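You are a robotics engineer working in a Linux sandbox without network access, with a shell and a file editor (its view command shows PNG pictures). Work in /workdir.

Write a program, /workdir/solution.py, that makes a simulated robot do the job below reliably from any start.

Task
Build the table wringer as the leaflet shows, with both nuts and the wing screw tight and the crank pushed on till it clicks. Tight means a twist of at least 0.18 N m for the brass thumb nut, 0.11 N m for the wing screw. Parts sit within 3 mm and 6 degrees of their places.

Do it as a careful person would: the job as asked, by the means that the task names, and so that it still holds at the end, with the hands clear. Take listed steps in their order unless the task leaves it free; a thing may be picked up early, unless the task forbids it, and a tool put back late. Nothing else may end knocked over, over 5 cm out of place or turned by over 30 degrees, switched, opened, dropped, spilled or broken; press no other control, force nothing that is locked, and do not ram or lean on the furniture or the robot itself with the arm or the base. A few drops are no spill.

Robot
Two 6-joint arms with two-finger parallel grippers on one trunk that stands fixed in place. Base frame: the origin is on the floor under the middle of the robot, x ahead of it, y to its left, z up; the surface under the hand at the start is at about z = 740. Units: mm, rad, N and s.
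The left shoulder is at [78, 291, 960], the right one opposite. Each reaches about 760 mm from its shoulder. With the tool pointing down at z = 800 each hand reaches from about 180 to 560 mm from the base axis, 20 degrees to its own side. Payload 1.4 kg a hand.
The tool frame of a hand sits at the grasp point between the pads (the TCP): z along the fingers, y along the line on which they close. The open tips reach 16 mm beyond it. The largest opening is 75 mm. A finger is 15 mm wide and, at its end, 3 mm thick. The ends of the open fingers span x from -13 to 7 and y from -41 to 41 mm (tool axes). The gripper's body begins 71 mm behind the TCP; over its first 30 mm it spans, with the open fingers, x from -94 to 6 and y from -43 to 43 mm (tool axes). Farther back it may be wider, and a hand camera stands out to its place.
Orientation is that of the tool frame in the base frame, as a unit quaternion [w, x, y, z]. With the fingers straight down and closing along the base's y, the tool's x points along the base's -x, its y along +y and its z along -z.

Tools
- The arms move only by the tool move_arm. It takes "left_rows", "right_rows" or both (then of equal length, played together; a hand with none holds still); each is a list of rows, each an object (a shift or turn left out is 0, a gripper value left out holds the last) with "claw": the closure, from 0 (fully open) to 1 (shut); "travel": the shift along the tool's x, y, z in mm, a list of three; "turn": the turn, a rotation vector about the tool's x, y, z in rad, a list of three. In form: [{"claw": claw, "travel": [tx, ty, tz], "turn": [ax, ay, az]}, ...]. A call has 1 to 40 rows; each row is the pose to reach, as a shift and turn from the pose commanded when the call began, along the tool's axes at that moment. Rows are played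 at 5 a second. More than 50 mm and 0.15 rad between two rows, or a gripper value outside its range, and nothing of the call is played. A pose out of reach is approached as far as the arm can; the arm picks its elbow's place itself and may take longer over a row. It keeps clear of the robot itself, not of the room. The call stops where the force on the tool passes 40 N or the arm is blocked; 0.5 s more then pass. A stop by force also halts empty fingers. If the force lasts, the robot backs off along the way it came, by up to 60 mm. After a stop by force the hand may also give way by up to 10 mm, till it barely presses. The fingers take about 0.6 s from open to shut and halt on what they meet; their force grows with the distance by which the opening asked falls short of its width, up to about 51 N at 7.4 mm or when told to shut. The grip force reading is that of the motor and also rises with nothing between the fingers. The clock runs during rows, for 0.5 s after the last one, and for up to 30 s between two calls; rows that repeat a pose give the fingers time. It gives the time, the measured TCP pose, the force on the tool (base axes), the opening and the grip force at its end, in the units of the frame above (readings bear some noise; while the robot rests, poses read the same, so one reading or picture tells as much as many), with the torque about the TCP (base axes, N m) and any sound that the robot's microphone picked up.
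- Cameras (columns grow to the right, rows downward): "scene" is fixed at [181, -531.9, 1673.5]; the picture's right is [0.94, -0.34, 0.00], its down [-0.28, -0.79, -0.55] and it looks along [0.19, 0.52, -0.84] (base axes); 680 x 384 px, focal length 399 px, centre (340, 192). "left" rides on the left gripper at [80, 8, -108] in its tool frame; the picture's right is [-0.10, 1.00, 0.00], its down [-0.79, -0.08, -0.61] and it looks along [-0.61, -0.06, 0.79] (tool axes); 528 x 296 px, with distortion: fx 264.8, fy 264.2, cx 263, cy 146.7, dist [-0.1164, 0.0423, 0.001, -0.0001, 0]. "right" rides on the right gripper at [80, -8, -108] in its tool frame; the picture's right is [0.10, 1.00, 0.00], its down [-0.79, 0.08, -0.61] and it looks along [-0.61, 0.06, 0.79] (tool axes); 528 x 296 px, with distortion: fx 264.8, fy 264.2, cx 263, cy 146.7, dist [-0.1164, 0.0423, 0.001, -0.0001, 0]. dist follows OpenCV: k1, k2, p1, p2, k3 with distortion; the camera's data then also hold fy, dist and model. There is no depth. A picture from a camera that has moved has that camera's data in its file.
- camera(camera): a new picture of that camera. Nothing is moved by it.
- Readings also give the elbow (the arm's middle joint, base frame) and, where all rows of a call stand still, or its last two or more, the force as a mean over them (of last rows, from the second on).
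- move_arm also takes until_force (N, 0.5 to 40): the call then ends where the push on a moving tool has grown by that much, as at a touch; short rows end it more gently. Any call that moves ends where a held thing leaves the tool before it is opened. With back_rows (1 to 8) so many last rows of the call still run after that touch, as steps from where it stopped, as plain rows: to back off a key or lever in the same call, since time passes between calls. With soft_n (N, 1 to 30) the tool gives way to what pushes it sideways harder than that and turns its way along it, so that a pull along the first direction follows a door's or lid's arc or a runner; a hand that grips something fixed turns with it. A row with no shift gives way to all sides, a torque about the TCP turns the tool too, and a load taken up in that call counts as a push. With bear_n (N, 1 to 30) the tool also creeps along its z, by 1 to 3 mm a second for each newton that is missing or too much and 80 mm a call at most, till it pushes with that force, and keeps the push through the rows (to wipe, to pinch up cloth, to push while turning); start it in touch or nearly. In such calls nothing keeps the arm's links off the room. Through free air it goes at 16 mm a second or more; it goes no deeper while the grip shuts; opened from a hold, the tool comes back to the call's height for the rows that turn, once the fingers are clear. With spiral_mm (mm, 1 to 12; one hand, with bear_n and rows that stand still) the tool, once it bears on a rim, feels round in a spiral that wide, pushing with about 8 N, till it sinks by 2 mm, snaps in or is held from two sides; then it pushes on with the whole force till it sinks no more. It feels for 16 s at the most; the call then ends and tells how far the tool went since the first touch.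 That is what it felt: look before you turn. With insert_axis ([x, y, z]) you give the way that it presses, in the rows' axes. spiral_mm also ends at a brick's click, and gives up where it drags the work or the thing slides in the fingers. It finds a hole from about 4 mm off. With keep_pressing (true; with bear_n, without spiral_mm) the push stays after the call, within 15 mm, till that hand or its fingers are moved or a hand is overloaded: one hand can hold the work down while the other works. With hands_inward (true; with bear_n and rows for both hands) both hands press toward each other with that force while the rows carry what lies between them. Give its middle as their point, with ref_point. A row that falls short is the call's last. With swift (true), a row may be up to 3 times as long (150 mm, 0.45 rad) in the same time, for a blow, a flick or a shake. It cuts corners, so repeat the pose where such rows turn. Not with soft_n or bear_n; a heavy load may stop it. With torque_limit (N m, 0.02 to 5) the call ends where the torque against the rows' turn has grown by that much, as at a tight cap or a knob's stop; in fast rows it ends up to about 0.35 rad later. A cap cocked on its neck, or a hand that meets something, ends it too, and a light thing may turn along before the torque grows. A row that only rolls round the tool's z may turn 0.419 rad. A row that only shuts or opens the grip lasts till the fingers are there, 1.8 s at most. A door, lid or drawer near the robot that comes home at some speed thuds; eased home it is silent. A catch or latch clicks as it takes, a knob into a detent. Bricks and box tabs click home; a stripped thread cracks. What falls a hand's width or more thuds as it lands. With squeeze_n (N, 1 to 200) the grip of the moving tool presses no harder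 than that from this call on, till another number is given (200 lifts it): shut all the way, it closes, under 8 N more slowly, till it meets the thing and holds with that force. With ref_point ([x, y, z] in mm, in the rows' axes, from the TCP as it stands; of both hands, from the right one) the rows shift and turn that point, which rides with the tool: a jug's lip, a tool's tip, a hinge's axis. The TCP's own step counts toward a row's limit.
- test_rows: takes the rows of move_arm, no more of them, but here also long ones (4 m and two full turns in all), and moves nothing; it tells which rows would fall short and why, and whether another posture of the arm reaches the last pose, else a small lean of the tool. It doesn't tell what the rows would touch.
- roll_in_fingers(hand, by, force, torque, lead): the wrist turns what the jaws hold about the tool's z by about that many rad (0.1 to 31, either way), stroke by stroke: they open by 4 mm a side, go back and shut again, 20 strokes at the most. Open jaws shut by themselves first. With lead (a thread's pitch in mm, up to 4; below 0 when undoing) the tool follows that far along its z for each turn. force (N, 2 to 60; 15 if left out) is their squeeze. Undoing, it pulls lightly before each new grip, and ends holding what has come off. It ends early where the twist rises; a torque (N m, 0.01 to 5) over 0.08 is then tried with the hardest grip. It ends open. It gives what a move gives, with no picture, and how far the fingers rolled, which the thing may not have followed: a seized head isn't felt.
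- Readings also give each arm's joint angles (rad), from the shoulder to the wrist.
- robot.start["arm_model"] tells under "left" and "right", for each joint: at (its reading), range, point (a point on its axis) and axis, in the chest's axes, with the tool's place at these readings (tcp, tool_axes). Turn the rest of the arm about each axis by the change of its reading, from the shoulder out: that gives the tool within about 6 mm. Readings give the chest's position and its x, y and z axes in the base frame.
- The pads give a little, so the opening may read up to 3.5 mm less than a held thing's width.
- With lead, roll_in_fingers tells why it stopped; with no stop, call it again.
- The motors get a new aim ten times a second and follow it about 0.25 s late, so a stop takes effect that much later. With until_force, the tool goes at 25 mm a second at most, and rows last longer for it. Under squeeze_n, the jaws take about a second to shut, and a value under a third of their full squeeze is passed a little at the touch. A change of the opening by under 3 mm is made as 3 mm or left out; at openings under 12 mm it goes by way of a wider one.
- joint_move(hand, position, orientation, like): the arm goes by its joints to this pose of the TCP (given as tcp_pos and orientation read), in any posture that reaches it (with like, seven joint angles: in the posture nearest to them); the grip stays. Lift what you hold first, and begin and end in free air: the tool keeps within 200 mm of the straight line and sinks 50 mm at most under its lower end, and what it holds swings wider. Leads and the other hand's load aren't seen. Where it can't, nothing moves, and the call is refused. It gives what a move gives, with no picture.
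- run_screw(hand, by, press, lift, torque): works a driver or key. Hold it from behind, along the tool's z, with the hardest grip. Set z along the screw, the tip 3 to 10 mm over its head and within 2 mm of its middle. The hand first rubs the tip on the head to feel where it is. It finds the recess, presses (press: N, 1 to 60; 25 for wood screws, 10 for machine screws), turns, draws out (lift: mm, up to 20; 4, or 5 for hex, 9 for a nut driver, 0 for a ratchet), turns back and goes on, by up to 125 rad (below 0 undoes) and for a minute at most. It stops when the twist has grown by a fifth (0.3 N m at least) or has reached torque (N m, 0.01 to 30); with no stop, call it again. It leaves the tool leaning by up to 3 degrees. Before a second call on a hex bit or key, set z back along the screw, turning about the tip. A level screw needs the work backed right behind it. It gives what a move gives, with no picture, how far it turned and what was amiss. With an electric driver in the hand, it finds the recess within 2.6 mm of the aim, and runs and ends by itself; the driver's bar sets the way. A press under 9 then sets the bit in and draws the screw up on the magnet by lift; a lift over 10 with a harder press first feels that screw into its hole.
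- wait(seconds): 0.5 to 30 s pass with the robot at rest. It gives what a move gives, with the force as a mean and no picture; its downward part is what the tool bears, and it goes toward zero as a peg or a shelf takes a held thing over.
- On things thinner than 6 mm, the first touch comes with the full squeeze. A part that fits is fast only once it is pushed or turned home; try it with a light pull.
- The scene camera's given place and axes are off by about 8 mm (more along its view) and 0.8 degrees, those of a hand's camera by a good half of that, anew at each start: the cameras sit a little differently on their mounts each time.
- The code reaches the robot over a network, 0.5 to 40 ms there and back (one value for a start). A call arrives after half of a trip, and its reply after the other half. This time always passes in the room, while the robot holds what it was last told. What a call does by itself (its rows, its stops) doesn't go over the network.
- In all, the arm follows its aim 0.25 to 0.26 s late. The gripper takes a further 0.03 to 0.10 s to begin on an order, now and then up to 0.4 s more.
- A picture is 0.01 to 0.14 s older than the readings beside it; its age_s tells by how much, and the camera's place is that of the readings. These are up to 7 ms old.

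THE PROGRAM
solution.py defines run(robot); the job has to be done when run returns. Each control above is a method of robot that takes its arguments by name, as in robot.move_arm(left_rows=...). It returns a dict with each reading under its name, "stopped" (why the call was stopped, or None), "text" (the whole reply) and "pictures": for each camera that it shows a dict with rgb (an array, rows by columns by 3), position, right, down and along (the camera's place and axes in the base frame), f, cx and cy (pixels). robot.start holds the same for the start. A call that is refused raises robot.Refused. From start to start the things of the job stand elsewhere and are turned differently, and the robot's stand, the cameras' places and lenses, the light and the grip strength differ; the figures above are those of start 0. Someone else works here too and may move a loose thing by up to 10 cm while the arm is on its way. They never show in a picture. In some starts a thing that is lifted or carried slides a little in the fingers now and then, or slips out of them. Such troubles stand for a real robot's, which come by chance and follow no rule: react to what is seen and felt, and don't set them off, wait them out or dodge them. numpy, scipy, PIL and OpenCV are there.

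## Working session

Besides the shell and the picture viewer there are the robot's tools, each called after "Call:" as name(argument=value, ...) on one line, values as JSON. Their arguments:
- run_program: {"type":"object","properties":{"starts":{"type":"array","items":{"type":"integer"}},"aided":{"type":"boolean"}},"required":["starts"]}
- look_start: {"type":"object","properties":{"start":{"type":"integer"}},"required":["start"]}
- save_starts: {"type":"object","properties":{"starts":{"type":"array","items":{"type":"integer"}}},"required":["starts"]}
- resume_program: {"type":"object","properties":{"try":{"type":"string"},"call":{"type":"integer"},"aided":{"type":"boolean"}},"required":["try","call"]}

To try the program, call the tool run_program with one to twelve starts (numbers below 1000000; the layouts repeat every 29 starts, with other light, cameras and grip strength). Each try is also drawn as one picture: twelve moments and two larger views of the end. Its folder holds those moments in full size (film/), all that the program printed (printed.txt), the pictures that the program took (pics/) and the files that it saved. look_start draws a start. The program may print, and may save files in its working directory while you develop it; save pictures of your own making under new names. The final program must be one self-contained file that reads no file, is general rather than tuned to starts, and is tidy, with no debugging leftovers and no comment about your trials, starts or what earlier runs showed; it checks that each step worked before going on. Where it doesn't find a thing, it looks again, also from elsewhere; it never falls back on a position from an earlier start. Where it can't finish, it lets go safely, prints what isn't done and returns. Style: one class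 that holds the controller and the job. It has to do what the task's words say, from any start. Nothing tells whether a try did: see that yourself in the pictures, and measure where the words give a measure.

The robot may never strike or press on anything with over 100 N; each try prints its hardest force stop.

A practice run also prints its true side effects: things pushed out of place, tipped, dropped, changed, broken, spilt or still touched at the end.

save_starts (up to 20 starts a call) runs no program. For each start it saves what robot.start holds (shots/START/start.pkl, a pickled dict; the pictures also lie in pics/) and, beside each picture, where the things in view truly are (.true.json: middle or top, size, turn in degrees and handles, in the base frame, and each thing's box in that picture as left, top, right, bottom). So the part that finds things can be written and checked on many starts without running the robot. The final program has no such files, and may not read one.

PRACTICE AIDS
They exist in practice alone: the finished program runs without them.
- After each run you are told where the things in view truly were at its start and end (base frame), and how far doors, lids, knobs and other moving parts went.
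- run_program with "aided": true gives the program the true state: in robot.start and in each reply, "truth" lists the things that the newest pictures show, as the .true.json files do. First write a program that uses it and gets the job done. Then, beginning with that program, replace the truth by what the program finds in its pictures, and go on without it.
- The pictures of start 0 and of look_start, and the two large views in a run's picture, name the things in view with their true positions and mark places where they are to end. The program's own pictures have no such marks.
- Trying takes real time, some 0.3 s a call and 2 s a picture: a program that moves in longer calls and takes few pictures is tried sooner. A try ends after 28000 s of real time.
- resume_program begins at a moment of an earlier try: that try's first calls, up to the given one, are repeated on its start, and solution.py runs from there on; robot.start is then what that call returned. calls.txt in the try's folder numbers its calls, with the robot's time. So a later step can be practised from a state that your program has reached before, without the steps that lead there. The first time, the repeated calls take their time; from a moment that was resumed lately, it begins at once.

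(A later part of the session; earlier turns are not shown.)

View /workdir/tmp/a.png

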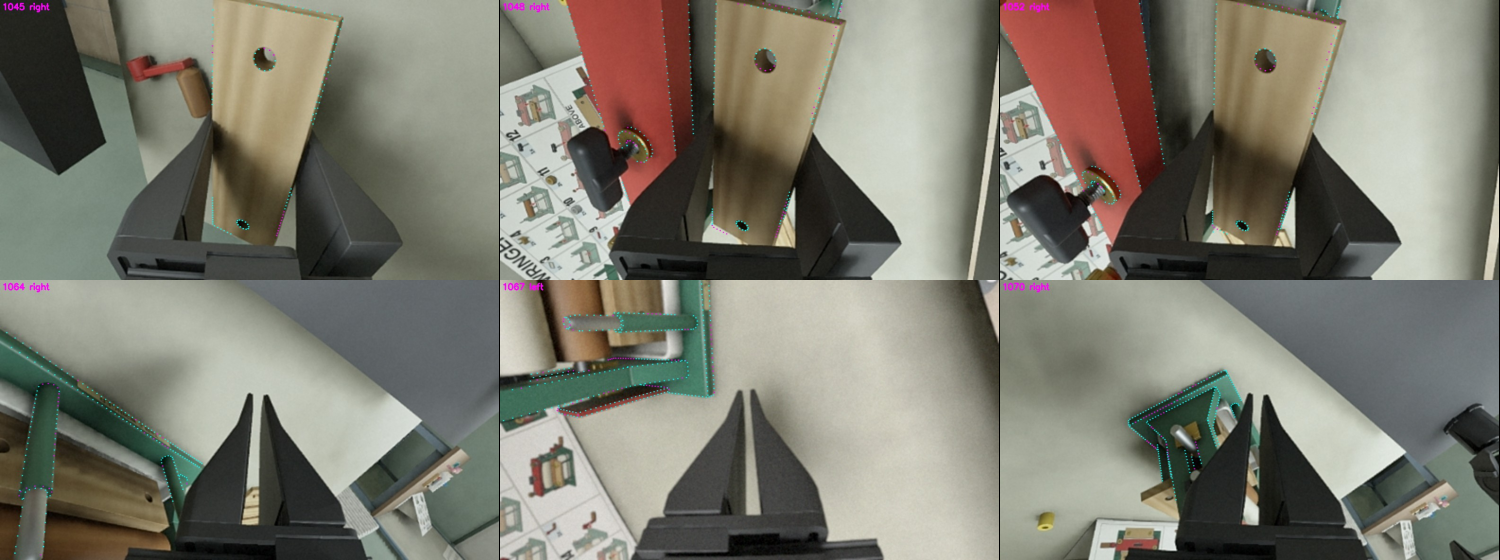

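```bash
cd /workdir; wc -l src/*.py; ls runs | tail -30; cat src/fz_grips.py
```

```text
    30 src/a_head.py
    94 src/b_geometry.py
   126 src/c_arm.py
   125 src/d_shapes.py
   120 src/e_parts.py
   331 src/f_picture.py
   210 src/fz_grips.py
   131 src/g_filter.py
   185 src/h_find.py
   268 src/i_motion.py
   274 src/j_plan.py
   241 src/k_survey.py
   173 src/l_hands.py
   286 src/m_walk.py
   474 src/n_job.py
     4 src/z_run.py
  3072 total
043_start226
044_start232
044_start239
044_start244
044_start251
044_start254
044_start257
045_start261
045_start264
045_start268
045_start272
045_start273
045_start280
045_start283
045_start284
045_start286
046_start273
047_start273
048_start264
049_start273
050_start290
050_start291
050_start292
050_start293
050_start294
050_start295
050_start296
050_start297
050_start298
050_start299
# ---------------------------------------------------------------------------------------------
# How each part may be gripped, and where it belongs.

def grips(points, yaws, tilts, width, depths=(9,), leans=(0,), best=10):
    """Tool poses in a part's axes that pinch it at a depth beyond the TCP; angles in degrees."""
    k, yaw, tilt, lean, depth = grid(range(len(points)), yaws, tilts, leans, depths)
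    at = np.array(points, float)[k]
    poses = (shift(at) @ spin("z", yaw * DEG) @ spin("x", lean * DEG) @ spin("y", -tilt * DEG)
             @ DOWN @ shift(0, 0, -depth))
    return Record(poses=poses, width=width, tilts=tilt, leans=lean, costs=(
        ((tilt - best) / 45) ** 2 + (at[:, 0] / 50) ** 2 + abs(lean) / 30 + (depth - depths[0]) / 4))


def joined(*sets):
    return Record(width=sets[0].width, **{key: np.concatenate([vars(one)[key] for one in sets])
                                          for key in ("poses", "tilts", "leans", "costs")})


def clear_of_crank(choice, opening, back=0):
    """Those of some tool poses at which the fingers, drawn back along x, are clear of the crank."""
    balls = hand_balls("left", opening)
    centres = apply(shift(back, 0, 0) @ choice.poses, balls[:, :3])
    gaps = distance(SHAPES["crank"], centres.reshape(-1, 3)).reshape(len(centres), -1) - balls[:, 3]
    return Record(**{key: value[gaps.min(1) > 2] if np.ndim(value) else value
                     for key, value in vars(choice).items()})


def two_sided(choice):
    """Grips from above, and their mirror images from below."""
    mirrored = np.diag([1, 1, -1, 1]) @ choice.poses @ np.diag([1, -1, 1, 1])
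    return joined(choice, Record(**{**vars(choice), "poses": mirrored}))


def pushes():
    """Tool poses in the crank's axes that put the edge of the shut fingertips on the end of its hub."""
    side, slope, roll = grid(np.arange(-120, 121, 20), np.arange(15, 76, 10), np.arange(0, 360, 30))
    turns = spin("x", side * DEG) @ spin("z", -slope * DEG) @ spin("y", -90 * DEG) @ spin("z", roll * DEG)
    tips = (1, 0, 16) - np.clip(4 * turns[:, 0, :3], -1, 1) * (5.5, 2.8, 0)
    return clear_of_crank(Record(poses=shift(21.4, 0, 0) @ turns @ shift(-tips), costs=slope / 60), 0, 4)


PUSHES = pushes()
TILTS = (-30, -20, -10, 0, 10, 20, 30, 38, 45)
ROLLER_GRIPS = grips([(x, 0, 0) for x in (-40, -20, 0, 20, 40)], (0, 180), TILTS[1:], 44, (4, 9, 12))
GRIPS = {
    "pan": grips([(x, 48.6, 13) for x in (-43, -20, 0, 20, 43)], (0, 180), TILTS[1:], 2.7),
    "bearing": grips([(0, 0, 15)], (90,), TILTS, 25.2, best=0),
    "wooden roller": ROLLER_GRIPS,
    "top roller": ROLLER_GRIPS,
    "block": grips([(0, 0, 21)], (90,), TILTS, 24.8),
    "spring": grips([(0, 0, 19)], (0,), TILTS, 12, (6,)),
    "beam": grips([(x, 0, 12) for x in (-20, 0, 20)], (0,), TILTS, 54, (7,)),
    "collar": grips([(0, 0, 10.5)], (0,), TILTS[1:], 19, (9.5,)),
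    "nut": grips([(0, 0, 13)], (0,), TILTS[1:], 26.7, (7,)),
    "screw": grips([(0, 0, 51.5)], (90,), (-90, -70, -50, -42, 0, 42, 50, 70, 90), 49, (12,), best=0),
    "board": joined(
        grips([(x, 0, 10.5) for x in (-40, -20, 0, 20, 40)], (0,), TILTS[1:], 50, (9.5,)),
        *(grips([(x, 0, 6) for x in (-15, 0, 15)], (0,), (0, 15, 30, 45), 50, (depth,), (-lean, lean))
          for lean, depth in ((25, 2), (28, 0.5)))),
    "guide": grips([(0, 0, 15)], (0,), TILTS, 20.2, (7,)),
    "crank": two_sided(clear_of_crank(grips([(15.4, y, 0) for y in range(21, 42, 4)], (90, -90),
                                            (-45, -38) + TILTS + (50,), 7.5, (9, 12)), 16)),
}


def tugs(points, opening, overs=(3, 6), corner=0, rolls=0):
    """Tool poses with the fingertips as low as some points, and reaching more or less far over them.

    On a square thing with corners this far out, they bite before they reach its middle. A hand that
    is rolled lifts its camera off the table, so that it can lie flatter and reach farther."""
    k, yaw, tilt, over = grid(range(len(points)), range(0, 360, 10),
                              (-30, -20, -10, 0, 15, 30, 40, 45, 49, 52, 54, 56, 58, 60, 63), overs)
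    roll = np.broadcast_to(rolls, len(points))[k]
    tilted = spin("y", -tilt * DEG) @ DOWN @ spin("z", roll * DEG)
    tips = apply(tilted, np.concatenate([finger_cuts(opening, side)[0] for side in SIGNS]))
    poses = (shift(np.array(points)[k]) @ spin("z", yaw * DEG)
             @ shift(over - apply(tilted, finger_cuts(0, 1)[0])[..., 0].max(1), 0, -tips[..., 2].min(1)) @ tilted)
    bite = over + corner * np.sin(abs(45 - yaw % 90) * DEG)
    costs = ((tilt - 10) / 45) ** 2 + 9 * np.maximum(1 - bite / 9, 0) ** 2 + abs(over - 6) / 15 + abs(roll) / 12
    return Record(poses=poses[bite >= 3], costs=costs[bite >= 3], width=opening, manner="pinch")


def pinches(heights, opening, corner=0, rolls=0):
    return [tugs([(0, 0, z) for z in heights], opening, np.arange(-9, 10, 2), corner, rolls)]


def presses(points, opening, toll, manner="press"):
    """Fingertips on top of a flat thing, to draw it along."""
    top = tugs(points, opening, (6,))
    return [Record(poses=top.poses, costs=top.costs + toll, width=opening, manner=manner)]


def shoves(kind):
    """For each side of a flat thing, fingertips beside it to push it."""
    model, sorts = SHAPES[kind], []
    for way in np.array([(0, 1, 0), (0, -1, 0), (1, 0, 0), (-1, 0, 0)]):
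        side = tugs([(0, 0, 3) - way * (model.high + mm) for mm in (12, 19, 28)], 24, (6,))
        square = abs(side.poses[:, :3, 1] @ way) < 0.4
        costs = side.costs + distance(model, apply(side.poses, (0, 0, 16))) / 15 + 2 * abs(way[0])
        sorts.append(Record(poses=side.poses[square], costs=costs[square], width=24, manner="shove", way=way))
    return sorts


# Rough holds on things as they lie, for those that are out of the reach of all proper grips.
TUGS = {
    "pan": [tugs([(x, y, 6) for s in SIGNS for x, y in ((87.5 * s, 0), (0, 48.6 * s))], 30)],
    "bearing": pinches((3, 6), 50, 18), "block": pinches((8, 13, 16, 2.5, 2.5), 46, 18, (0, 0, 0, 28, -28)),
    "nut": pinches((3, 6), 45), "collar": pinches((2.5,), 38), "guide": pinches((5, 10), 40),
    "spring": [tugs([(x, 0, 3) for x in (-45, 0, 45)], 34)],
    "screw": [tugs([(0, 10, 2.5), (0, -8, 2.5)], 74)],
    "crank": [tugs([(10, 0, 3), (15, 30, 3), (45, 60, 3)], 48)],
    "beam": (shoves("beam") + presses([(0, 0, 23)], 38, 2, "press and pinch")
             + presses([(x, y, 23) for x in (-70, -30, 30, 70) for y in (-12, 0, 12)], 24, 10)),
    "board": shoves("board") + presses([(x, y, 19) for x in range(-40, 41, 20) for y in (-12, 0, 12)], 24, 8),
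}
# What a grip costs that is only a last resort.
POOR = 10
# How far a long thing may have swung round between the fingertips.
PIVOTS = about((0, 0, 8), spin("y", np.arange(-90, 91, 30) * DEG))

# The motions that leave a part as it was.
HALF_TURNS, ANY_TURN = spin("z", np.array([0, np.pi])), spin("z", np.arange(24) * 15 * DEG)
ROLLS = spin("x", np.array([0, -9, 9, -17, 17, -24, 24, -31, 31]) * DEG)
ALIKE = {"wooden roller": ROLLS, "top roller": ROLLS, "crank": np.eye(4)[None],
         "collar": ANY_TURN, "nut": ANY_TURN, "guide": ANY_TURN}


def seat(kind, x, y, z, touches, free, drops=(0,), rest=0, bias=0, axis=(0, 0, 1)):
    """A part's place in the frame. It may catch at the heights `touches`, is clear of all at the
    height `free`, and may be let go `drops` above its place and `bias` along x from it; a thread
    holds it up by `rest`."""
    level = np.dot((x, y, z), axis)
    return Record(kind=kind, pose=shift(x, y, z) @ spin("x", -90 * DEG * axis[0]), drops=drops,
                  touches=np.subtract(touches, level), free=free - level, rest=rest,
                  bias=np.array([bias, 0, 0]), axis=np.array(axis, float))


STEPS = [
    [seat("pan", 0, 0, 14, (176, 118, 88, 37), 234, (0, 8, 16, 25))],
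    [seat("bearing", 100 * s, 0, 58, (176,), 228, (20, 30, 40, 50, 60, 70), bias=s) for s in SIGNS],
    [seat("wooden roller", 0, 0, 80, (182, 101), 234, (0, 8))],
    [seat("top roller", 0, 0, 124, (182,), 234)],
    [seat("block", 100 * s, 0, 123.5, (176, 168), 228, (12, 18, 26), bias=s) for s in SIGNS],
    [seat("spring", 0, 0, 145, (176,), 224)],
    [seat("beam", 0, 0, 176, (219,), 234)],
    [seat("collar", *stud, 192, (219,), 234) for stud in STUDS],
    [seat("nut", *stud, 204, (219,), 234, rest=8) for stud in STUDS],
    [seat("screw", 0, 0, 167, (196.1,), 211, rest=9)],
    [seat("board", 0, PIN_Y, 88, (99,), 114), seat("board", 0, -PIN_Y, 88, (118,), 133)],
    [seat("guide", PIN_X * s, -PIN_Y, 100, (118,), 133) for s in SIGNS],
    [seat("crank", 118.5, 0, 80, (138,), 160, axis=(1, 0, 0))],
]
# Shifts along the camera's line of sight, for further tries at a part that catches.
ASIDES = (0, 0, 2.5, -2.5)
# How the parts may be turned in their seats; the crank hangs askew till it is pushed home.
WOBBLES = {"screw": spin("z", np.arange(-45, 45, 5) * DEG),
           "crank": twist(np.outer(np.arange(-8, 9, 4).repeat(3), (0, 0, 0, DEG, 0, 0))
                          + np.outer((0, 5, 9) * 5, (0, 0, 0, 0, 0, DEG)))}
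# How far off their seats the parts may lie that nothing centres.
LOOSE = {"pan": 2.4, "spring": 3.0}
# Where a threaded part is pinched to be turned, the least width that it has there, the angle after
# which it looks the same to the fingers, and the twist (N m) to which it is brought.
PITCH = 1.25
THREADS = {"nut": Record(height=13, depth=7, opening=42, least=21, sector=5 * DEG, twist=0.3),
           "screw": Record(height=51.5, depth=7, opening=64, least=10, sector=90 * DEG, twist=0.25)}

# The frame is too heavy to be carried or dragged, but one end of it can be lifted and swung round.
# From these stations (x, yaw and a range of y) the arms reach all of its seats.
STATIONS = np.array([flat(x, y, yaw * DEG) for x, yaws, first, last in (
    (350, (35, 215), -140, 10), (350, (46, 226), -140, 120), (350, (55, 235), -180, 220),
    (364, (28,), -130, 240), (378, (34, 214), -130, 10), (378, (45, 225), -180, 240),
    (378, (55, 64, 235, 244), -180, 70), (406, (35, 215), 30, 240), (406, (46, 226), -180, 10),
    (406, (57, 237), -180, 70), (436, (50, 230), -200, -150), (436, (35, 215), 130, 240))
    for yaw in yaws for y in range(first, last + 1, 25)])
CHEEKS = np.array([(100.0, 0, 0), (-100.0, 0, 0)])
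CHEEK_GRIPS = (grips([(100, 17 * s, 160) for s in SIGNS], (90, -90), (0, 20, 35), 15),
               grips([(100, 0, 160)], (0, 180), (0, 20, 35), 53.2))
HEAVE = 30
FOOTPRINT, WORK_ZONE = (-124.6, 115, 69.3), (-155, 205, 100)
LANDMARKS = skin("frame", 14)[::4]
FIXTURES = ("leaflet", "cradle", "holder")


def apart(poses, others):
    """For two stacks of the frame's poses, how far its two cheeks have to go from one to the other."""
    a, b = ((apply(T, CHEEKS) @ (1, 1j, 0)).astype("c8") for T in (poses, others))
    return abs(a[:, None, 0] - b[:, 0]) + abs(a[:, None, 1] - b[:, 1])


def swinging(end, angle, shares):
    """The frame's motion while one end swings; it turns on the leading corner of the other."""
    x, y = np.where(end > 0, FOOTPRINT[0], FOOTPRINT[1]), 55 * end * np.sign(angle)
    return about(np.stack([x, y, 0 * x], -1), spin("z", angle * shares))


def thing_at(kind, pose):
    return Record(kind=kind, model=SHAPES[kind], pose=pose, hand=None, seat=None, sits=False,
                  lost=False, unsure=False, askew=False, begun=False, snags=0)


# The things to be found, the larger ones first, and the first views of each hand.
GROUPS = [{"beam": 1, "pan": 1, "wooden roller": 1, "spring": 1}, {"top roller": 1},
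          {"board": 2, "crank": 1},
          {"holder": 1, "screw": 1, "block": 2, "bearing": 2, "nut": 2, "guide": 2, "collar": 2}]
VIEWS = [(240, 480, 1020, 20, 3), (330, 480, 1060, 15, 15), (330, 400, 1025, 85, 0),
         (330, 200, 1025, 60, 0), (330, 120, 1060, -15, 15), (240, 130, 1020, -20, 3),
         (330, 330, 1025, -80, 0), (300, 520, 1020, -60, 0)]


CELLS = np.stack(grid(np.arange(170, 730, 20), np.arange(-720, 721, 20), TABLE + 8), 1)
```

```bash
cd /workdir; cat src/l_hands.py
```

```text
    # -- picking up and putting down ------------------------------------------------------------

    def approach(self, hand, target, tolerance=1.2, tries=3, step=4.0):
        """Goes slowly to a pose, and makes up for what the readings say is missing."""
        if not self.move(hand, [self.backed(target, 16), target], (12, step), hold=1, until_force=26):
            self.mishaps[hand].append(target)
            raise self.halted(hand)
        for _ in range(tries):
            miss = target[:3, 3] - self.tool(hand)[:3, 3]
            if norm(miss) < tolerance:
                break
            self.play(hand, [shift(0.6 * miss * min(1, 4 / norm(miss))) @ self.order[hand]], hold=1)
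        if norm((target - self.tool(hand))[:3, 3]) > 10:
            self.mishaps[hand].append(target)
            self.move(hand, self.backed(self.tool(hand), 20), 8)
            raise Setback(f"the {hand} hand does not get to where it was sent")

    def grasp(self, thing, leg):
        """Shuts the fingers on a thing; gives the pose at which they were sent to it."""
        hand, width = leg.hand, GRIPS[thing.kind].width
        turn = inv(leg.start.pose) @ leg.start.poses[leg.first]

        def target():
            return thing.pose @ turn @ leg.grip

        openings = np.minimum(width + np.array([24, 17, 10, 7]), OPEN)
        room = [self.clearance(hand, np.array([target(), self.backed(target(), 20)]), w, [thing]).min()
                for w in openings]
        opening = openings[np.argmax(np.minimum(room, 5))]
        self.travel(hand, self.backed(target(), 40), opening)
        self.find_again(thing, hand)
        self.approach(hand, target(), 1.8, 2)
        self.set_fingers(hand, 0)
        if not width - 4.5 < self.width(hand) < width + 2.5:
            self.set_fingers(hand, opening)
            self.move(hand, self.backed(target(), 40), 10)
            self.doubt(thing, 12, 0.15)
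            self.mishaps[hand].append(target())
            raise Setback(f"the grip on the {thing.kind} missed")
        held = inv(self.tool(hand)) @ thing.pose @ turn
        slip = untwist(held @ leg.grip) * (1, 0, 1, 0, 1, 0)
        thing.held = thing.gripped = twist(slip) @ inv(leg.grip)
        if not thing.seat:
            thing.home = self.resting(thing, thing.pose)
        thing.hand, thing.seat, thing.askew, thing.grip, self.load[hand] = hand, None, False, leg.grip, thing
        return target()

    def pick(self, thing, leg):
        hand, tool = leg.hand, self.grasp(thing, leg)
        self.move(hand, shift(leg.start.way[1:]) @ tool, [8] + [20] * (len(leg.start.way) - 2))
        fit = self.check_load(hand, self.look(hand))
        if fit.share < 0.4 and fit.count > 40 and thing.model.radius > 70:
            self.move(hand, self.raised(hand, self.tool(hand), 25), 8)
            if self.check_load(hand, self.look(hand)).share < 0.4:
                thing.askew = True
                raise Setback(f"the {thing.kind} can't be made out in the fingers")

    def press(self, hand):
        """Bears down with the fingertips; gives how far it had to aim below them."""
        before = self.reply[hand + "_force"][2]
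        for mm in range(6, 25, 3):
            self.play(hand, [shift(0, 0, -3 if mm > 6 else -6) @ self.order[hand]], hold=1)
            if self.reply[hand + "_force"][2] > max(before, 0) + 7:
                break
        return mm

    def tug(self, thing, choices):
        """Brings a thing that has no proper grip to a better place, by a rough hold."""
        best = min(choices, key=lambda choice: choice.cost + min(self.cost_there(thing, choice.way), 8))
        hand, sort, grip = best.hand, best.sort, inv(thing.pose) @ best.tool
        self.travel(hand, self.backed(best.tool, 35), sort.width)
        self.find_again(thing, hand)
        tool = thing.pose @ grip
        self.approach(hand, tool, 1.8, 2)
        self.mishaps[hand].append(tool)
        path = np.array([best.up, best.way + best.up, best.way])
        if "press" in sort.manner:
            tool = shift(0, 0, -self.press(hand)) @ tool
        if "pinch" in sort.manner:
            self.set_fingers(hand, 0, squeeze_n=20)
        if sort.manner != "pinch":
            path = path + np.outer((0, 9, 3), unit(best.way))
        if self.width(hand) > 0.6 or thing.kind in ("pan", "beam"):
            self.move(hand, shift(path) @ tool, (6, 8, 6))
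            thing.pose = shift(best.way) @ thing.pose
        self.set_fingers(hand, sort.width, squeeze_n=200)
        self.move(hand, self.backed(self.tool(hand), np.array([[15], [70]])), (6, 15))
        thing.lost = True
        self.collect([self.look(hand)])
        self.recover()

    def find_again(self, thing, hand):
        """Measures the thing that a hand is about to take; failing that, from elsewhere."""
        self.settle(hand)
        self.loosen(thing, 1.5, 1.5 / thing.model.radius)
        corners = apply(thing.pose, thing.model.corners)
        fit = self.locate(self.look(hand), thing, 0.65, insist=True)
        if not fit.good:
            here, opening = self.truly(hand, self.order[hand]), self.opening[hand]
            pic = self.look_at(apply(thing.pose, thing.model.points), [hand])
            fit = self.locate(pic, thing, 0.65, insist=True)
            fit.good = fit.good or (thing.begun and thing.model.radius > 60 and self.fit_askew(pic, thing))
            self.travel(hand, here, opening)
            self.settle(hand)
        if not fit.good:
            thing.lost = True
        if thing.lost or norm(apply(thing.pose, thing.model.corners) - corners).max() > 25:
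            raise Setback(f"the {thing.kind} is not where it was")

    def check_load(self, hand, pic):
        """Finds how the thing sits in the fingers; tells whether it could be made out."""
        thing, back, others = self.load[hand], inv(self.mount[hand]), self.occluders(pic, self.load[hand])
        J = untwist(inv(thing.gripped) @ twist(1e-4 * np.eye(6)) @ thing.gripped).T / 1e-4
        spread = J @ np.diag(np.array([1.5, 0.3, 1.2, 0.012, 0.04, 0.012]) ** 2) @ J.T + thing.model.slack
        fit = fit_edges(pic, thing.model, back @ thing.gripped, spread, others, back @ thing.held,
                        (5, 3, 2.5))
        rad = 1.5 / np.clip(thing.model.radius, 40, 60)
        for poor, mm, turns in ((0.75, 1.5, rad * np.arange(-10, 11)), (0.65, 1.5, rad * np.arange(-20, 21, 2)),
                                (0.55, 3, np.arange(-1.2, 1.2, 0.015))):
            if fit.share < poor:
                x, z, turn = grid(np.arange(-9, 9.1, mm), np.arange(-4.5, 15.1, mm), turns)
                slides = inv(thing.held) @ shift(x, 0, z) @ about((0, 0, 8), spin("y", turn)) @ thing.held
                other = seek(pic, thing.model, back @ thing.held, slides, spread, others)
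                if other.share > max(fit.share + 0.15, 0.74) and (other.count > 35 or "roller" in thing.kind):
                    fit, thing.gripped = other, self.mount[hand] @ other.T
        if fit.share > 0.6:
            thing.held, thing.askew = self.mount[hand] @ fit.T, False
        return fit

    def let_go(self, hand, pose, slack, doubt=(2.0, 0.03)):
        """Opens the fingers and draws back; the thing is then expected at a pose."""
        thing = self.load[hand]
        self.set_fingers(hand, self.width(hand) + slack + 2)
        thing.pose, thing.hand, self.load[hand] = pose, None, None
        self.doubt(thing, *doubt)
        tool = self.truly(hand, self.order[hand])
        self.move(hand, [self.backed(tool, 14), self.backed(tool, 38)], [6, 15], hold=1)
        self.settle(hand)

    def set_down(self, thing, place, pose):
        """Lays a thing down level; one that has turned too far in the fingers, on its lowest edge."""
        hand, hover = thing.hand, shift(place.way[-1]) @ pose @ thing.grip
        self.travel(hand, self.raised(hand, hover, 0.6 * thing.model.radius) if thing.askew else hover)
        self.settle(hand)
        self.check_load(hand, self.look(hand))
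        target = pose @ inv(thing.held)
        if thing.askew or not self.feasible(hand, np.array([target, self.backed(target, 35)]), 0.01):
            target = pose @ thing.grip
            low = [apply(T, thing.model.corners)[:, 2].min() for T in (pose, target @ thing.held)]
            target = shift(0, 0, max(low[0] - low[1], 0)) @ target
        if self.move(hand, shift(0, 0, 12) @ target, 12, hold=0, until_force=26):
            self.move(hand, shift(0, 0, -1) @ target, 4, hold=1, until_force=26)
        if (self.tool(hand) - target)[2, 3] > 10 and not thing.askew:
            self.mishaps[hand].append(target)
            raise self.halted(hand)
        self.let_go(hand, place.pose, 10, (3, 0.05))
        thing.lost, thing.askew = not self.locate(self.look(hand), thing).good and thing.askew, False

    def feasible(self, hand, tools, margin=0.04):
        """Whether a hand, as it is, can take all of some poses."""
        return (self.reach(hand, tools).min() > margin
                and self.clearance(hand, tools, self.width(hand), alone=True).min() > 0)

    def put_back(self, thing):
        """Sets a thing down where it was taken from, or else on any place that the grip allows."""
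        for place in [thing.home] + self.stopovers(thing):
            for pose in place.poses:
                if (self.feasible(thing.hand, shift(place.way) @ pose @ thing.grip)
                        and self.headroom(thing, pose[None])[0] > 1
                        and not self.shunned(thing.hand, pose @ thing.grip) > 2.5):
                    return self.set_down(thing, place, pose)
        raise Setback(f"there is no place to put down the {thing.kind}")
```

```bash
cd /workdir; cat src/n_job.py
```

```text
    # -- putting parts in -----------------------------------------------------------------------

    def bring(self, thing, goal):
        """Picks a thing up with a grip that suits its goal, if need be by way of other places."""
        for _ in range(8):
            cost = self.pick_cost(thing)
            choices = list(self.tug_choices(thing)) if cost > POOR else []
            if choices:
                self.tug(thing, choices)
                continue
            if np.isinf(cost):
                thing.lost = not thing.seat
                raise Setback(f"the {thing.kind} is out of reach")
            leg = self.plan(thing, goal)[0]
            self.pick(thing, leg)
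            if leg.end is goal:
                return leg
            self.set_down(thing, leg.end, leg.end.poses[leg.last])
        raise Setback(f"the {thing.kind} does not get nearer to its place")

    def seat_tool(self, leg, mm):
        """The tool's pose that holds a leg's part at a distance from its seat."""
        return (self.frame.pose @ shift(mm * leg.spot.axis + leg.aside) @ leg.spot.pose @ leg.turn
                @ inv(leg.thing.held))

    def offset(self, leg):
        """The way from the seat to the held part, in the frame's axes."""
        return (inv(self.frame.pose) @ self.tool(leg.hand) @ leg.thing.held - leg.spot.pose)[:3, 3]

    def level(self, leg):
        return self.offset(leg) @ leg.spot.axis

    def advance(self, leg, way, steer=False, step=4, **options):
        """Shifts a part along the frame's axes; the order keeps its lead on the lagging arm.

        Steering also makes up for what the part is off the line into its seat."""
        hand, tool, held = leg.hand, self.tool(leg.hand), leg.thing.held
        motion = shift(self.frame.pose[:3, :3] @ way)
        if steer:
            part, goal = tool @ held, self.seat_tool(leg, self.level(leg)) @ held
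            turn = spin("z", 0.6 * yaw_of(goal @ inv(part)) * (leg.thing.model.radius > 70))
            motion = motion @ shift(0.8 * (goal - part)[:3, 3]) @ about(part[:3, 3], turn)
        here, there = self.aim(hand, np.array([tool, motion @ tool]))
        order = there @ inv(here) @ self.order[hand]
        return self.play(hand, self.line(self.order[hand], [order], step), hold=1, **options)

    def creep(self, leg, axis, mm, steer_above=np.inf, free_above=np.inf):
        """Leads a part down an axis in small steps, to a level; tells whether it got there."""
        levels, step = [self.offset(leg) @ axis], 2.5 if axis[2] else 4.5
        while levels[-1] > mm + 1:
            self.advance(leg, -min(step, levels[-1] - mm + step - 2) * axis, levels[-1] > steer_above)
            levels.append(self.offset(leg) @ axis)
            push = self.reply[leg.hand + "_force"] @ self.frame.pose[:3, :3] @ axis
            patience = 6 if levels[-1] > free_above else 3
            stuck = len(levels) >= patience and levels[-patience] - levels[-1] < 1.5
            if levels[-1] > mm + 1 and (push > 16 or stuck):
                return False
        return True

    def feel(self, leg, mm):
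        """Feels round with a part that has caught; tells whether it then sank in below a level."""
        hand = leg.hand
        self.relax(hand)
        way = -leg.spot.axis @ self.frame.pose[:3, :3].T @ self.tool(hand)[:3, :3]
        self.play(hand, [self.order[hand]], hold=0, bear_n=7, spiral_mm=5, insert_axis=way.tolist())
        self.order[hand] = self.reading(hand)
        self.shake(hand, 0.4 * DEG)
        return self.level(leg) < mm and norm(np.cross(self.offset(leg), leg.spot.axis)) < 8

    def centre(self, leg):
        """Finds the middle of a roller's play between the cheeks by feel; its ends are out of sight."""
        along, ends = np.array([1.0, 0, 0]), []
        self.advance(leg, (leg.spot.touches[0] - 15 - self.level(leg)) * leg.spot.axis)
        for side, mm in ((1, 7), (-1, 19)):
            self.advance(leg, side * mm * along)
            self.creep(leg, -side * along, -18)
            ends.append(self.offset(leg)[0])
        tool, thing = self.tool(leg.hand), leg.thing
        if ends[0] - ends[1] < 22:
            thing.held = thing.gripped = (inv(tool) @ shift(-np.mean(ends) * self.frame.pose[:3, 0])
                                          @ tool @ thing.held)
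        self.advance(leg, 12 * along)

    def line_up(self, leg):
        """Looks at the part and the frame together."""
        pic = self.look(leg.hand)
        if not self.anchor(pic) and self.misplaced(pic):
            self.jolted.add(leg.hand)
            raise Setback("the frame is not where it was")
        fit = self.check_load(leg.hand, pic)
        if fit.share < 0.4 and fit.count > 40 and self.level(leg) > leg.spot.touches[0]:
            leg.thing.askew = True
            raise Setback(f"the {leg.thing.kind} can't be made out in the fingers")
        slid = untwist(leg.thing.held @ leg.thing.grip)
        if norm(slid[:3]) + 40 * norm(slid[3:]) > 6 and not self.feasible(
                leg.hand, np.array([self.seat_tool(leg, mm) for mm in (self.level(leg), leg.drop)]), 0.02):
            raise Setback(f"the {leg.thing.kind} has slid in the fingers")

    def lead_in(self, leg):
        """Leads a part past each point at which it may catch; tells whether it got to its seat."""
        spot, end, seen = leg.spot, leg.drop or leg.spot.rest - 1, np.inf
        touches = [touch for touch in spot.touches if touch > end]
        deep = spot.rest + np.clip(min(spot.touches) - spot.rest - 5.5, 2, 4.5)
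        deep = max(min(spot.touches) - 12, leg.drop + 4) if leg.drop else deep
        for touch in touches + [end]:
            last, mm = touch == end, max(touch - 6, end)
            if last:
                leg.aside = spot.bias
            way = self.level(leg) - touch - (5 if last else 9)
            count = int(np.ceil((way - 2) / 20))
            clear = all(self.advance(leg, -way / count * spot.axis, True, 6, until_force=22)
                        for _ in range(count))
            if clear and touch < seen - 40 and not last:
                seen = touch
                self.line_up(leg)
            limits = (-np.inf, np.inf) if last else (touch + 1, touch + 2)
            if not (clear and self.creep(leg, spot.axis, mm, *limits)):
                if self.level(leg) < deep:
                    break
                if not self.feel(leg, max(mm - 3, deep)):
                    return False
            if "roller" in spot.kind and touch == touches[0]:
                self.centre(leg)
        if self.level(leg) < leg.drop - 5 and leg.drop:
            self.advance(leg, (leg.drop - self.level(leg)) * spot.axis, True)
        return True

    def insert(self, thing, leg, spot):
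        """Brings a part into its seat, trying a little aside where it catches, and lets go of it."""
        leg.thing, leg.spot, leg.aside = thing, spot, np.zeros(3)
        leg.turn = inv(leg.end.pose) @ leg.end.ends[leg.last]
        leg.drop = norm((leg.end.poses - leg.end.ends)[leg.last][:3, 3])
        hovers = np.array([self.seat_tool(leg, spot.free + more) for more in (24, 12, 0)])
        self.travel(leg.hand, next((T for T in hovers if self.feasible(leg.hand, T[None], 0.06)), hovers[-1]))
        self.settle(leg.hand)
        try:
            self.line_up(leg)
            self.advance(leg, np.zeros(3), True)
            sight = (self.tool(leg.hand) @ self.mount[leg.hand])[:3, 2] @ self.frame.pose[:3, :3]
            sight = (2.5, 0, 0) if "roller" in spot.kind else unit(sight * (1 - spot.axis))
            for _ in ASIDES:
                leg.aside = np.multiply(ASIDES[thing.snags % len(ASIDES)], sight)
                thing.snags += 1
                if self.lead_in(leg):
                    if spot.kind == "crank":
                        self.relax(leg.hand)
                    pose = self.frame.pose @ shift(spot.rest * spot.axis + leg.aside) @ spot.pose @ (
                        np.eye(4) if spot.kind == "crank" else leg.turn)
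                    self.let_go(leg.hand, pose, leg.end.slack)
                    return self.attach(thing, spot, pose)
                if leg.hand in self.jolted:
                    break
                self.advance(leg, (spot.touches[0] + 14 - self.level(leg)) * spot.axis, step=6)
                self.settle(leg.hand)
                self.advance(leg, (spot.touches[0] + 12 - self.level(leg)) * spot.axis, True)
            raise Setback(f"the {thing.kind} does not go in")
        except Setback:
            if thing.hand:
                self.mishaps[leg.hand].append(self.seat_tool(leg, leg.drop))
                self.advance(leg, (spot.free - self.level(leg)) * spot.axis, step=8)
            raise

    def gauge(self, pic, thing, heights):
        """Measures the way from a part's seat to the part, trying some heights.

        Gives that way, or None, and whether the part would have had to show in its seat."""
        anchored = self.anchor(pic)
        back, others = inv(self.eye(pic)), self.occluders(pic, thing)
        axis = self.frame.pose[:3, :3] @ thing.seat.axis
        turns = WOBBLES.get(thing.kind, np.eye(4)[None])
        *sideways, lengthwise, k = grid((-1.5, 0, 1.5), (-1.5, 0, 1.5), np.arange(-4, 4.1), range(len(turns)))
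        motions = shift(*np.roll([*sideways, lengthwise], int(thing.seat.axis[0]), 0)) @ turns[k]
        spread = np.diag([1.0] * 3 + [(1 / thing.model.radius) ** 2] * 3) + thing.model.slack
        fits = []
        for height in heights:
            T = back @ shift((height - self.height(thing)) * axis) @ thing.pose
            fits.append(seek(pic, thing.model, T, motions, spread, others))
            if fits[-1].share > 0.8 and fits[-1].count > 35:
                break
        merits = [(fit.share - 0.1 * (k > 0)) * (fit.count >= 12) for k, fit in enumerate(fits)]
        if max(merits) <= 0.6:
            return None, anchored and fits[0].count > 30
        pose = inv(back) @ fits[np.argmax(merits)].T
        offset = (inv(self.frame.pose) @ pose - thing.seat.pose)[:3, 3]
        thing.pose = (shift((offset @ thing.seat.axis - self.height(thing)) * axis) @ thing.pose
                      @ spin("z", yaw_of(inv(thing.pose) @ pose) * (thing.kind == "screw")))
        return offset, True

    def inspect(self, thing, hand):
        """Tells whether a part sits in its place; a doubt is settled by views from elsewhere."""
        spot, votes, blanks = thing.seat, [], 0
        heights = np.r_[spot.rest, np.arange(spot.rest + 8, spot.touches[0] + 4, 8)]
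        points = apply(thing.pose, thing.model.points)
        for view in range(7):
            pic = self.look_at(points) if view else self.look(hand)
            offset, exposed = self.gauge(pic, thing, heights)
            if offset is not None:
                sits = offset @ spot.axis < spot.rest + 6 and norm(offset[:2]) < LOOSE.get(thing.kind, np.inf)
                votes.append(1 if sits else -1)
            elif exposed:
                blanks += 1
                if blanks > 1 and not votes and self.find_beside(pic, thing):
                    return False
            if sum(votes) in (1, -2) or blanks == 4:
                break
        thing.lost = not votes
        return sum(votes) > 0

    def find_beside(self, pic, thing):
        """Looks whether a collar or guide stands beside its pin."""
        if thing.kind not in ("collar", "guide"):
            return False
        eye, (x, y) = self.eye(pic), grid(*[np.arange(-42, 42.1, 1.5)] * 2)
        fit = seek(pic, thing.model, inv(eye) @ self.frame.pose @ thing.seat.pose,
                   shift(x, y, 0)[np.hypot(x, y) > 11], np.diag([2, 2, 0.3, 1e-4, 1e-4, 1e-4]),
                   self.occluders(pic, thing))
        way = (eye @ fit.T - self.frame.pose @ thing.seat.pose)[:3, 3] * (1, 1, 0)
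        found = fit.share > 0.8 and fit.count > 35 and norm(way) > 11
        if found:
            thing.pose = shift(way) @ self.frame.pose @ thing.seat.pose
        return found

    def make_room(self, block):
        """Shifts the top roller from under a block that rests on its end, then back to the middle."""
        roller = self.all_of("top roller")[0]
        spot, place = roller.seat, self.rate(roller, self.resting(roller, roller.pose))
        for leg in self.chain(roller, [place, place])[1]:
            leg.thing, leg.spot, ends = roller, spot, []
            away = np.array([-np.sign(block.seat.pose[0, 3]), 0, 0])
            self.grasp(roller, leg)
            for axis in (-away, away):
                self.relax(leg.hand)
                self.creep(leg, axis, -18)
                ends.append(self.offset(leg) @ away)
            self.relax(leg.hand)
            self.creep(leg, -away, -np.mean(ends) - 1.5)
            self.relax(leg.hand)
            self.let_go(leg.hand, self.frame.pose @ spot.pose, 10)
            self.attach(roller, spot, roller.pose)
            block.sits = self.inspect(block, leg.hand)

    def turning(self, thing, spot):
        """The hand, the grip and the range of angles with which a nut or screw is best turned."""
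        thread, choices = THREADS[thing.kind], []
        angles = np.arange(144) * 5 * DEG
        for hand, tilt in product(HANDS, (0, 10, 20, 30)):
            grip = grips([(0, 0, thread.height)], (0,), (tilt,), 0, (thread.depth,)).poses[0]
            tools = self.frame.pose @ spot.pose @ spin("z", angles[:72]) @ grip
            good = self.reach(hand, np.stack([tools, shift(0, 0, spot.rest) @ tools])).min(0) > 0.07
            if good.any():
                good[good] = self.clearance(hand, tools[good], thread.opening, [thing], alone=True) > 4
                runs = np.flatnonzero(np.r_[True, ~np.tile(good, 2), True]) - 1
                k = np.diff(runs).argmax()
                low, high = angles[runs[k] + 1], angles[runs[k + 1] - 1]
                arc = min(high - low, np.pi)
                arc -= (arc + 1e-6) % thread.sector - 1e-6
                choices.append(Record(hand=hand, grip=grip, arc=arc, low=(low + high - arc) / 2,
                                      merit=arc / DEG - tilt))
        best = max(choices, key=lambda choice: choice.merit, default=None)
        return best if best and best.arc > 85 * DEG else None

    def tighten(self, thing, spot):
        """Turns a nut or screw down, stroke by stroke, till it resists with the twist asked for."""
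        thread, way = THREADS[thing.kind], self.turning(thing, spot)
        if way is None:
            raise Setback(f"no hand can turn the {thing.kind}")
        hand, middle, high = way.hand, way.low + way.arc / 2, way.low + way.arc + 0.05

        def tools(angles):
            at = shift(thing.pose[:3, 3]) @ spin("z", yaw_of(self.frame.pose) + angles)
            return at @ way.grip

        def arc(a, b, step):
            return self.aim(hand, tools(np.linspace(a, b, int(abs(b - a) / step) + 2)[1:]))

        self.travel(hand, self.raised(hand, tools(middle), 35), thread.opening)
        self.settle(hand)
        self.gauge(self.look(hand), thing, [self.height(thing)])
        self.approach(hand, tools(middle), 2, 1, 8)
        angle, friction, held, tight = middle, [], True, False
        for stroke in range(int((self.height(thing) + 6) / PITCH * 2 * np.pi / way.arc)):
            if stroke % 5 == 4:
                self.gauge(self.look(hand), thing, [self.height(thing)])
            start = high - (high - yaw_of(inv(self.frame.pose) @ thing.pose)) % thread.sector
            self.play(hand, arc(angle, start, 0.26), hold=1, swift=True)
            self.set_fingers(hand, 0, squeeze_n=30)
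            angle, held = start, self.width(hand) > thread.least
            if held:
                step = 0.13 if self.height(thing) > 2 else 0.08
                free = self.play(hand, arc(start, way.low, step), hold=0, torque_limit=0.15)
                angle = way.low if free else middle + wrap(yaw_of(self.tool(hand) @ inv(tools(middle))))
                friction += [self.reply[hand + "_torque"][2]] * free
                enough, twists = np.clip(np.median(friction + [0.1]), 0.05, 0.2) + thread.twist, [0]
                while not (tight or free) and angle > way.low - 0.1:
                    angle -= 0.05
                    self.move(hand, tools(angle), hold=1)
                    twists.append(self.reply[hand + "_torque"][2])
                    tight = min(twists[-2:]) >= enough
            self.set_fingers(hand, thread.opening, squeeze_n=200)
            sunk = min(PITCH * (start - angle) / 2 / np.pi, max(self.height(thing), 0))
            thing.pose = shift(0, 0, -sunk) @ thing.pose @ spin("z", angle - start)
            if tight or not held:
                break
        self.play(hand, arc(angle, middle, 0.11), hold=0)
        self.move(hand, self.raised(hand, tools(middle), 35), 8)
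        if not held:
            thing.sits = self.inspect(thing, hand)
        if not tight:
            raise Setback(f"the {thing.kind} does not get tight")

    def pushing(self, crank, spot):
        """The best way to push on the crank's hub, as a leg; None if there is none."""
        tools, axis = self.frame.pose @ spot.pose @ PUSHES.poses, self.frame.pose[:3, 0]
        ways, best = shift(np.outer((-2, 30, -45), axis))[:, None] @ tools, (np.inf, None)
        for hand in HANDS:
            margin = self.reach(hand, ways).min(0)
            for k in np.argsort(np.where(margin > 0.04, PUSHES.costs + 2 * np.maximum(
                    1 - margin / 0.25, 0) ** 2, np.inf))[:min((margin > 0.04).sum(), 60)]:
                gap = self.clearance(hand, ways[:2, k], 0, [crank] + self.all_of("wooden roller"), alone=True)
                cost = PUSHES.costs[k] + 2 * max(1 - margin[k] / 0.25, 0) ** 2 + 3 * max(
                    1 - gap.min() / 15, 0) ** 2
                if gap.min() > 4 and cost < best[0]:
                    best = cost, Record(hand=hand, spot=spot, aside=np.zeros(3), turn=np.eye(4), cost=cost,
                                        thing=Record(held=inv(PUSHES.poses[k]), model=crank.model))
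        return best[1]

    def click_home(self, crank, spot):
        """Pushes the crank, which hangs loosely on its shaft, along the shaft till it clicks."""
        leg = self.pushing(crank, spot)
        if leg is None:
            raise Setback("no hand can push the crank home")
        self.travel(leg.hand, self.seat_tool(leg, 30), 0)
        self.settle(leg.hand)
        self.anchor(self.look(leg.hand))
        for _ in range(28):
            if (not self.advance(leg, -4 * spot.axis, True, 3) or self.clicked or self.level(leg) < -14
                    or self.reply[leg.hand + "_force"] @ self.frame.pose[:3, 0] > 33):
                break
        self.move(leg.hand, self.seat_tool(leg, 30), 8)
        crank.sits = self.inspect(crank, leg.hand)
        if not (crank.sits and self.clicked):
            raise Setback("the crank does not click home")

    def height(self, thing):
        """How far a part in the frame is known to be from its seat."""
        return apply(inv(self.frame.pose), thing.pose[:3, 3]) @ thing.seat.axis - (
            thing.seat.pose[:3, 3] @ thing.seat.axis)

    def install(self, spot):
        """Brings one part to its seat, and sees to it that it sits there."""
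        if not any(t.seat for t in self.things) and apart(self.station[None], self.frame.pose[None]) > 40:
            self.place_frame()
        thing = next((thing for thing in self.things if thing.seat is spot), None)
        if thing is None or not (thing.sits or np.isinf(self.pick_cost(thing))):
            thing = thing or min((t for t in self.all_of(spot.kind) if not t.seat),
                                 key=lambda t: (not (t.begun and self.handy(t)), self.pick_cost(t)))
            thing.begun = True
            leg, self.clicked = self.bring(thing, self.seating(spot, wary=True)), False
            self.insert(thing, leg, spot)
            thing.sits = spot.kind == "crank" or self.inspect(thing, leg.hand)
            if spot.kind == "block" and not (thing.sits or thing.lost) and self.height(thing) < 26:
                self.make_room(thing)
            if not thing.sits:
                raise Setback(f"the {thing.kind} does not sit in its place")
            if not spot.rest and spot.kind != "crank":
                thing.pose = shift(0, 0, -self.height(thing)) @ thing.pose
        if spot.kind in THREADS:
            self.tighten(thing, spot)
        elif spot.kind == "crank" and not self.clicked:
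            self.click_home(thing, spot)

    def review(self, spot):
        """Looks whether a loose part still sits in its place, and puts it in anew if it does not."""
        for thing in self.things:
            if thing.seat is spot and thing.sits:
                thing.sits = self.inspect(thing, "left")
        self.recover()
        self.install(spot)

    # -- the job --------------------------------------------------------------------------------

    def search(self):
        """Looks for the things that have fallen or were moved, beginning where they were last."""
        lost = [thing.pose[:3, 3] for thing in self.things if thing.lost]
        if self.missing():
            away = norm(CELLS[:, None, :2] - np.array(lost)[:, :2]).min(1) if lost else abs(CELLS[:, 1]) / 8
            odds = np.exp(-(away / 110) ** 2) + 0.03 * np.exp(-(away / 350) ** 2) + 0.004
            self.comb(odds * (apply_planes(self.table, CELLS) < 0), [], 20)

    def check_round(self, point):
        """Looks whether the things round a place where a hand has knocked still lie as they did."""
        near = [t for t in self.things if t.kind in (*GRIPS, "holder") and not (t.seat or t.lost)
                and norm((apply(t.pose, t.model.middle) - point)[:2]) < 140 + t.model.radius / 2]
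        misses = {id(thing): 0 for thing in near}
        for _ in range(3):
            if near:
                pic = self.look_at(np.concatenate([apply(t.pose, t.model.points[::8]) for t in near]))
                self.anchor(pic)
                fits = [self.locate(pic, thing, insist=True) for thing in near]
                for thing, fit in zip(near, fits):
                    misses[id(thing)] += fit.count > 30
                near = [thing for thing, fit in zip(near, fits) if not fit.good]
        for thing in near:
            thing.lost = misses[id(thing)] > 1

    def recover(self):
        """Frees a hand that was stopped, puts back what a hand holds, and finds what is lost."""
        jolted, self.jolted = self.jolted, set()
        for hand in jolted:
            self.shaken = True
            self.knocks.append(self.tool(hand)[:3, 3])
            self.move(hand, self.raised(hand, self.tool(hand), 60), 8, until_force=18)
        for thing in filter(None, self.load.values()):
            self.put_back(thing)
        if self.shaken:
            self.refind_frame()
        while self.knocks:
            self.check_round(self.knocks.pop())
        self.search()
        for thing in self.things:
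            if thing.lost and (thing.seat or thing.kind == "holder"):
                thing.lost = False
                thing.sits = bool(thing.seat) and self.inspect(thing, "left")
        if self.missing():
            raise Setback("not found: " + ", ".join(self.missing()))
        self.tell_ends(*self.all_of("wooden roller"))

    def persist(self, action, *arguments, tries=10):
        """Does a step; after a setback it puts things in order and begins the step anew."""
        for attempt in range(1, tries + 1):
            try:
                self.recover()
                return action(*arguments)
            except Setback as setback:
                print(f"Setback: {setback}.")
                if attempt == tries:
                    raise

    def release(self, hand):
        """Puts back what a hand holds; failing that, lowers it on to whatever is under it."""
        try:
            self.put_back(self.load[hand])
        except Setback:
            if self.load[hand]:
                self.move(hand, shift(0, 0, TABLE - self.tool(hand)[2, 3]) @ self.tool(hand), 5, until_force=15)
                self.let_go(hand, self.tool(hand) @ self.load[hand].held, 10)

    def withdraw(self):
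        """Sets down what the hands hold, and takes them out of the way."""
        for hand in sorted(HANDS, key=lambda hand: not self.load[hand]):
            try:
                if self.load[hand]:
                    self.release(hand)
                self.go(hand, PARKED[hand])
            except Setback as setback:
                print(f"The {hand} hand stays where it is: {setback}.")

    def work(self):
        """Does the job, or tells what is left of it."""
        spots = [spot for step in STEPS for spot in step]
        try:
            self.learn_cameras()
            self.survey()
            self.persist(self.place_frame)
            while spots:
                self.persist(self.install, spots[0])
                spots.pop(0)
            for spot in STEPS[-3][:1] + STEPS[-2]:
                self.persist(self.review, spot)
            print("The wringer is built.")
        except Exception as trouble:
            print(f"Stopped, as {trouble}. Not done: " + ", ".join(spot.kind for spot in spots) + ".")
        self.withdraw()
```

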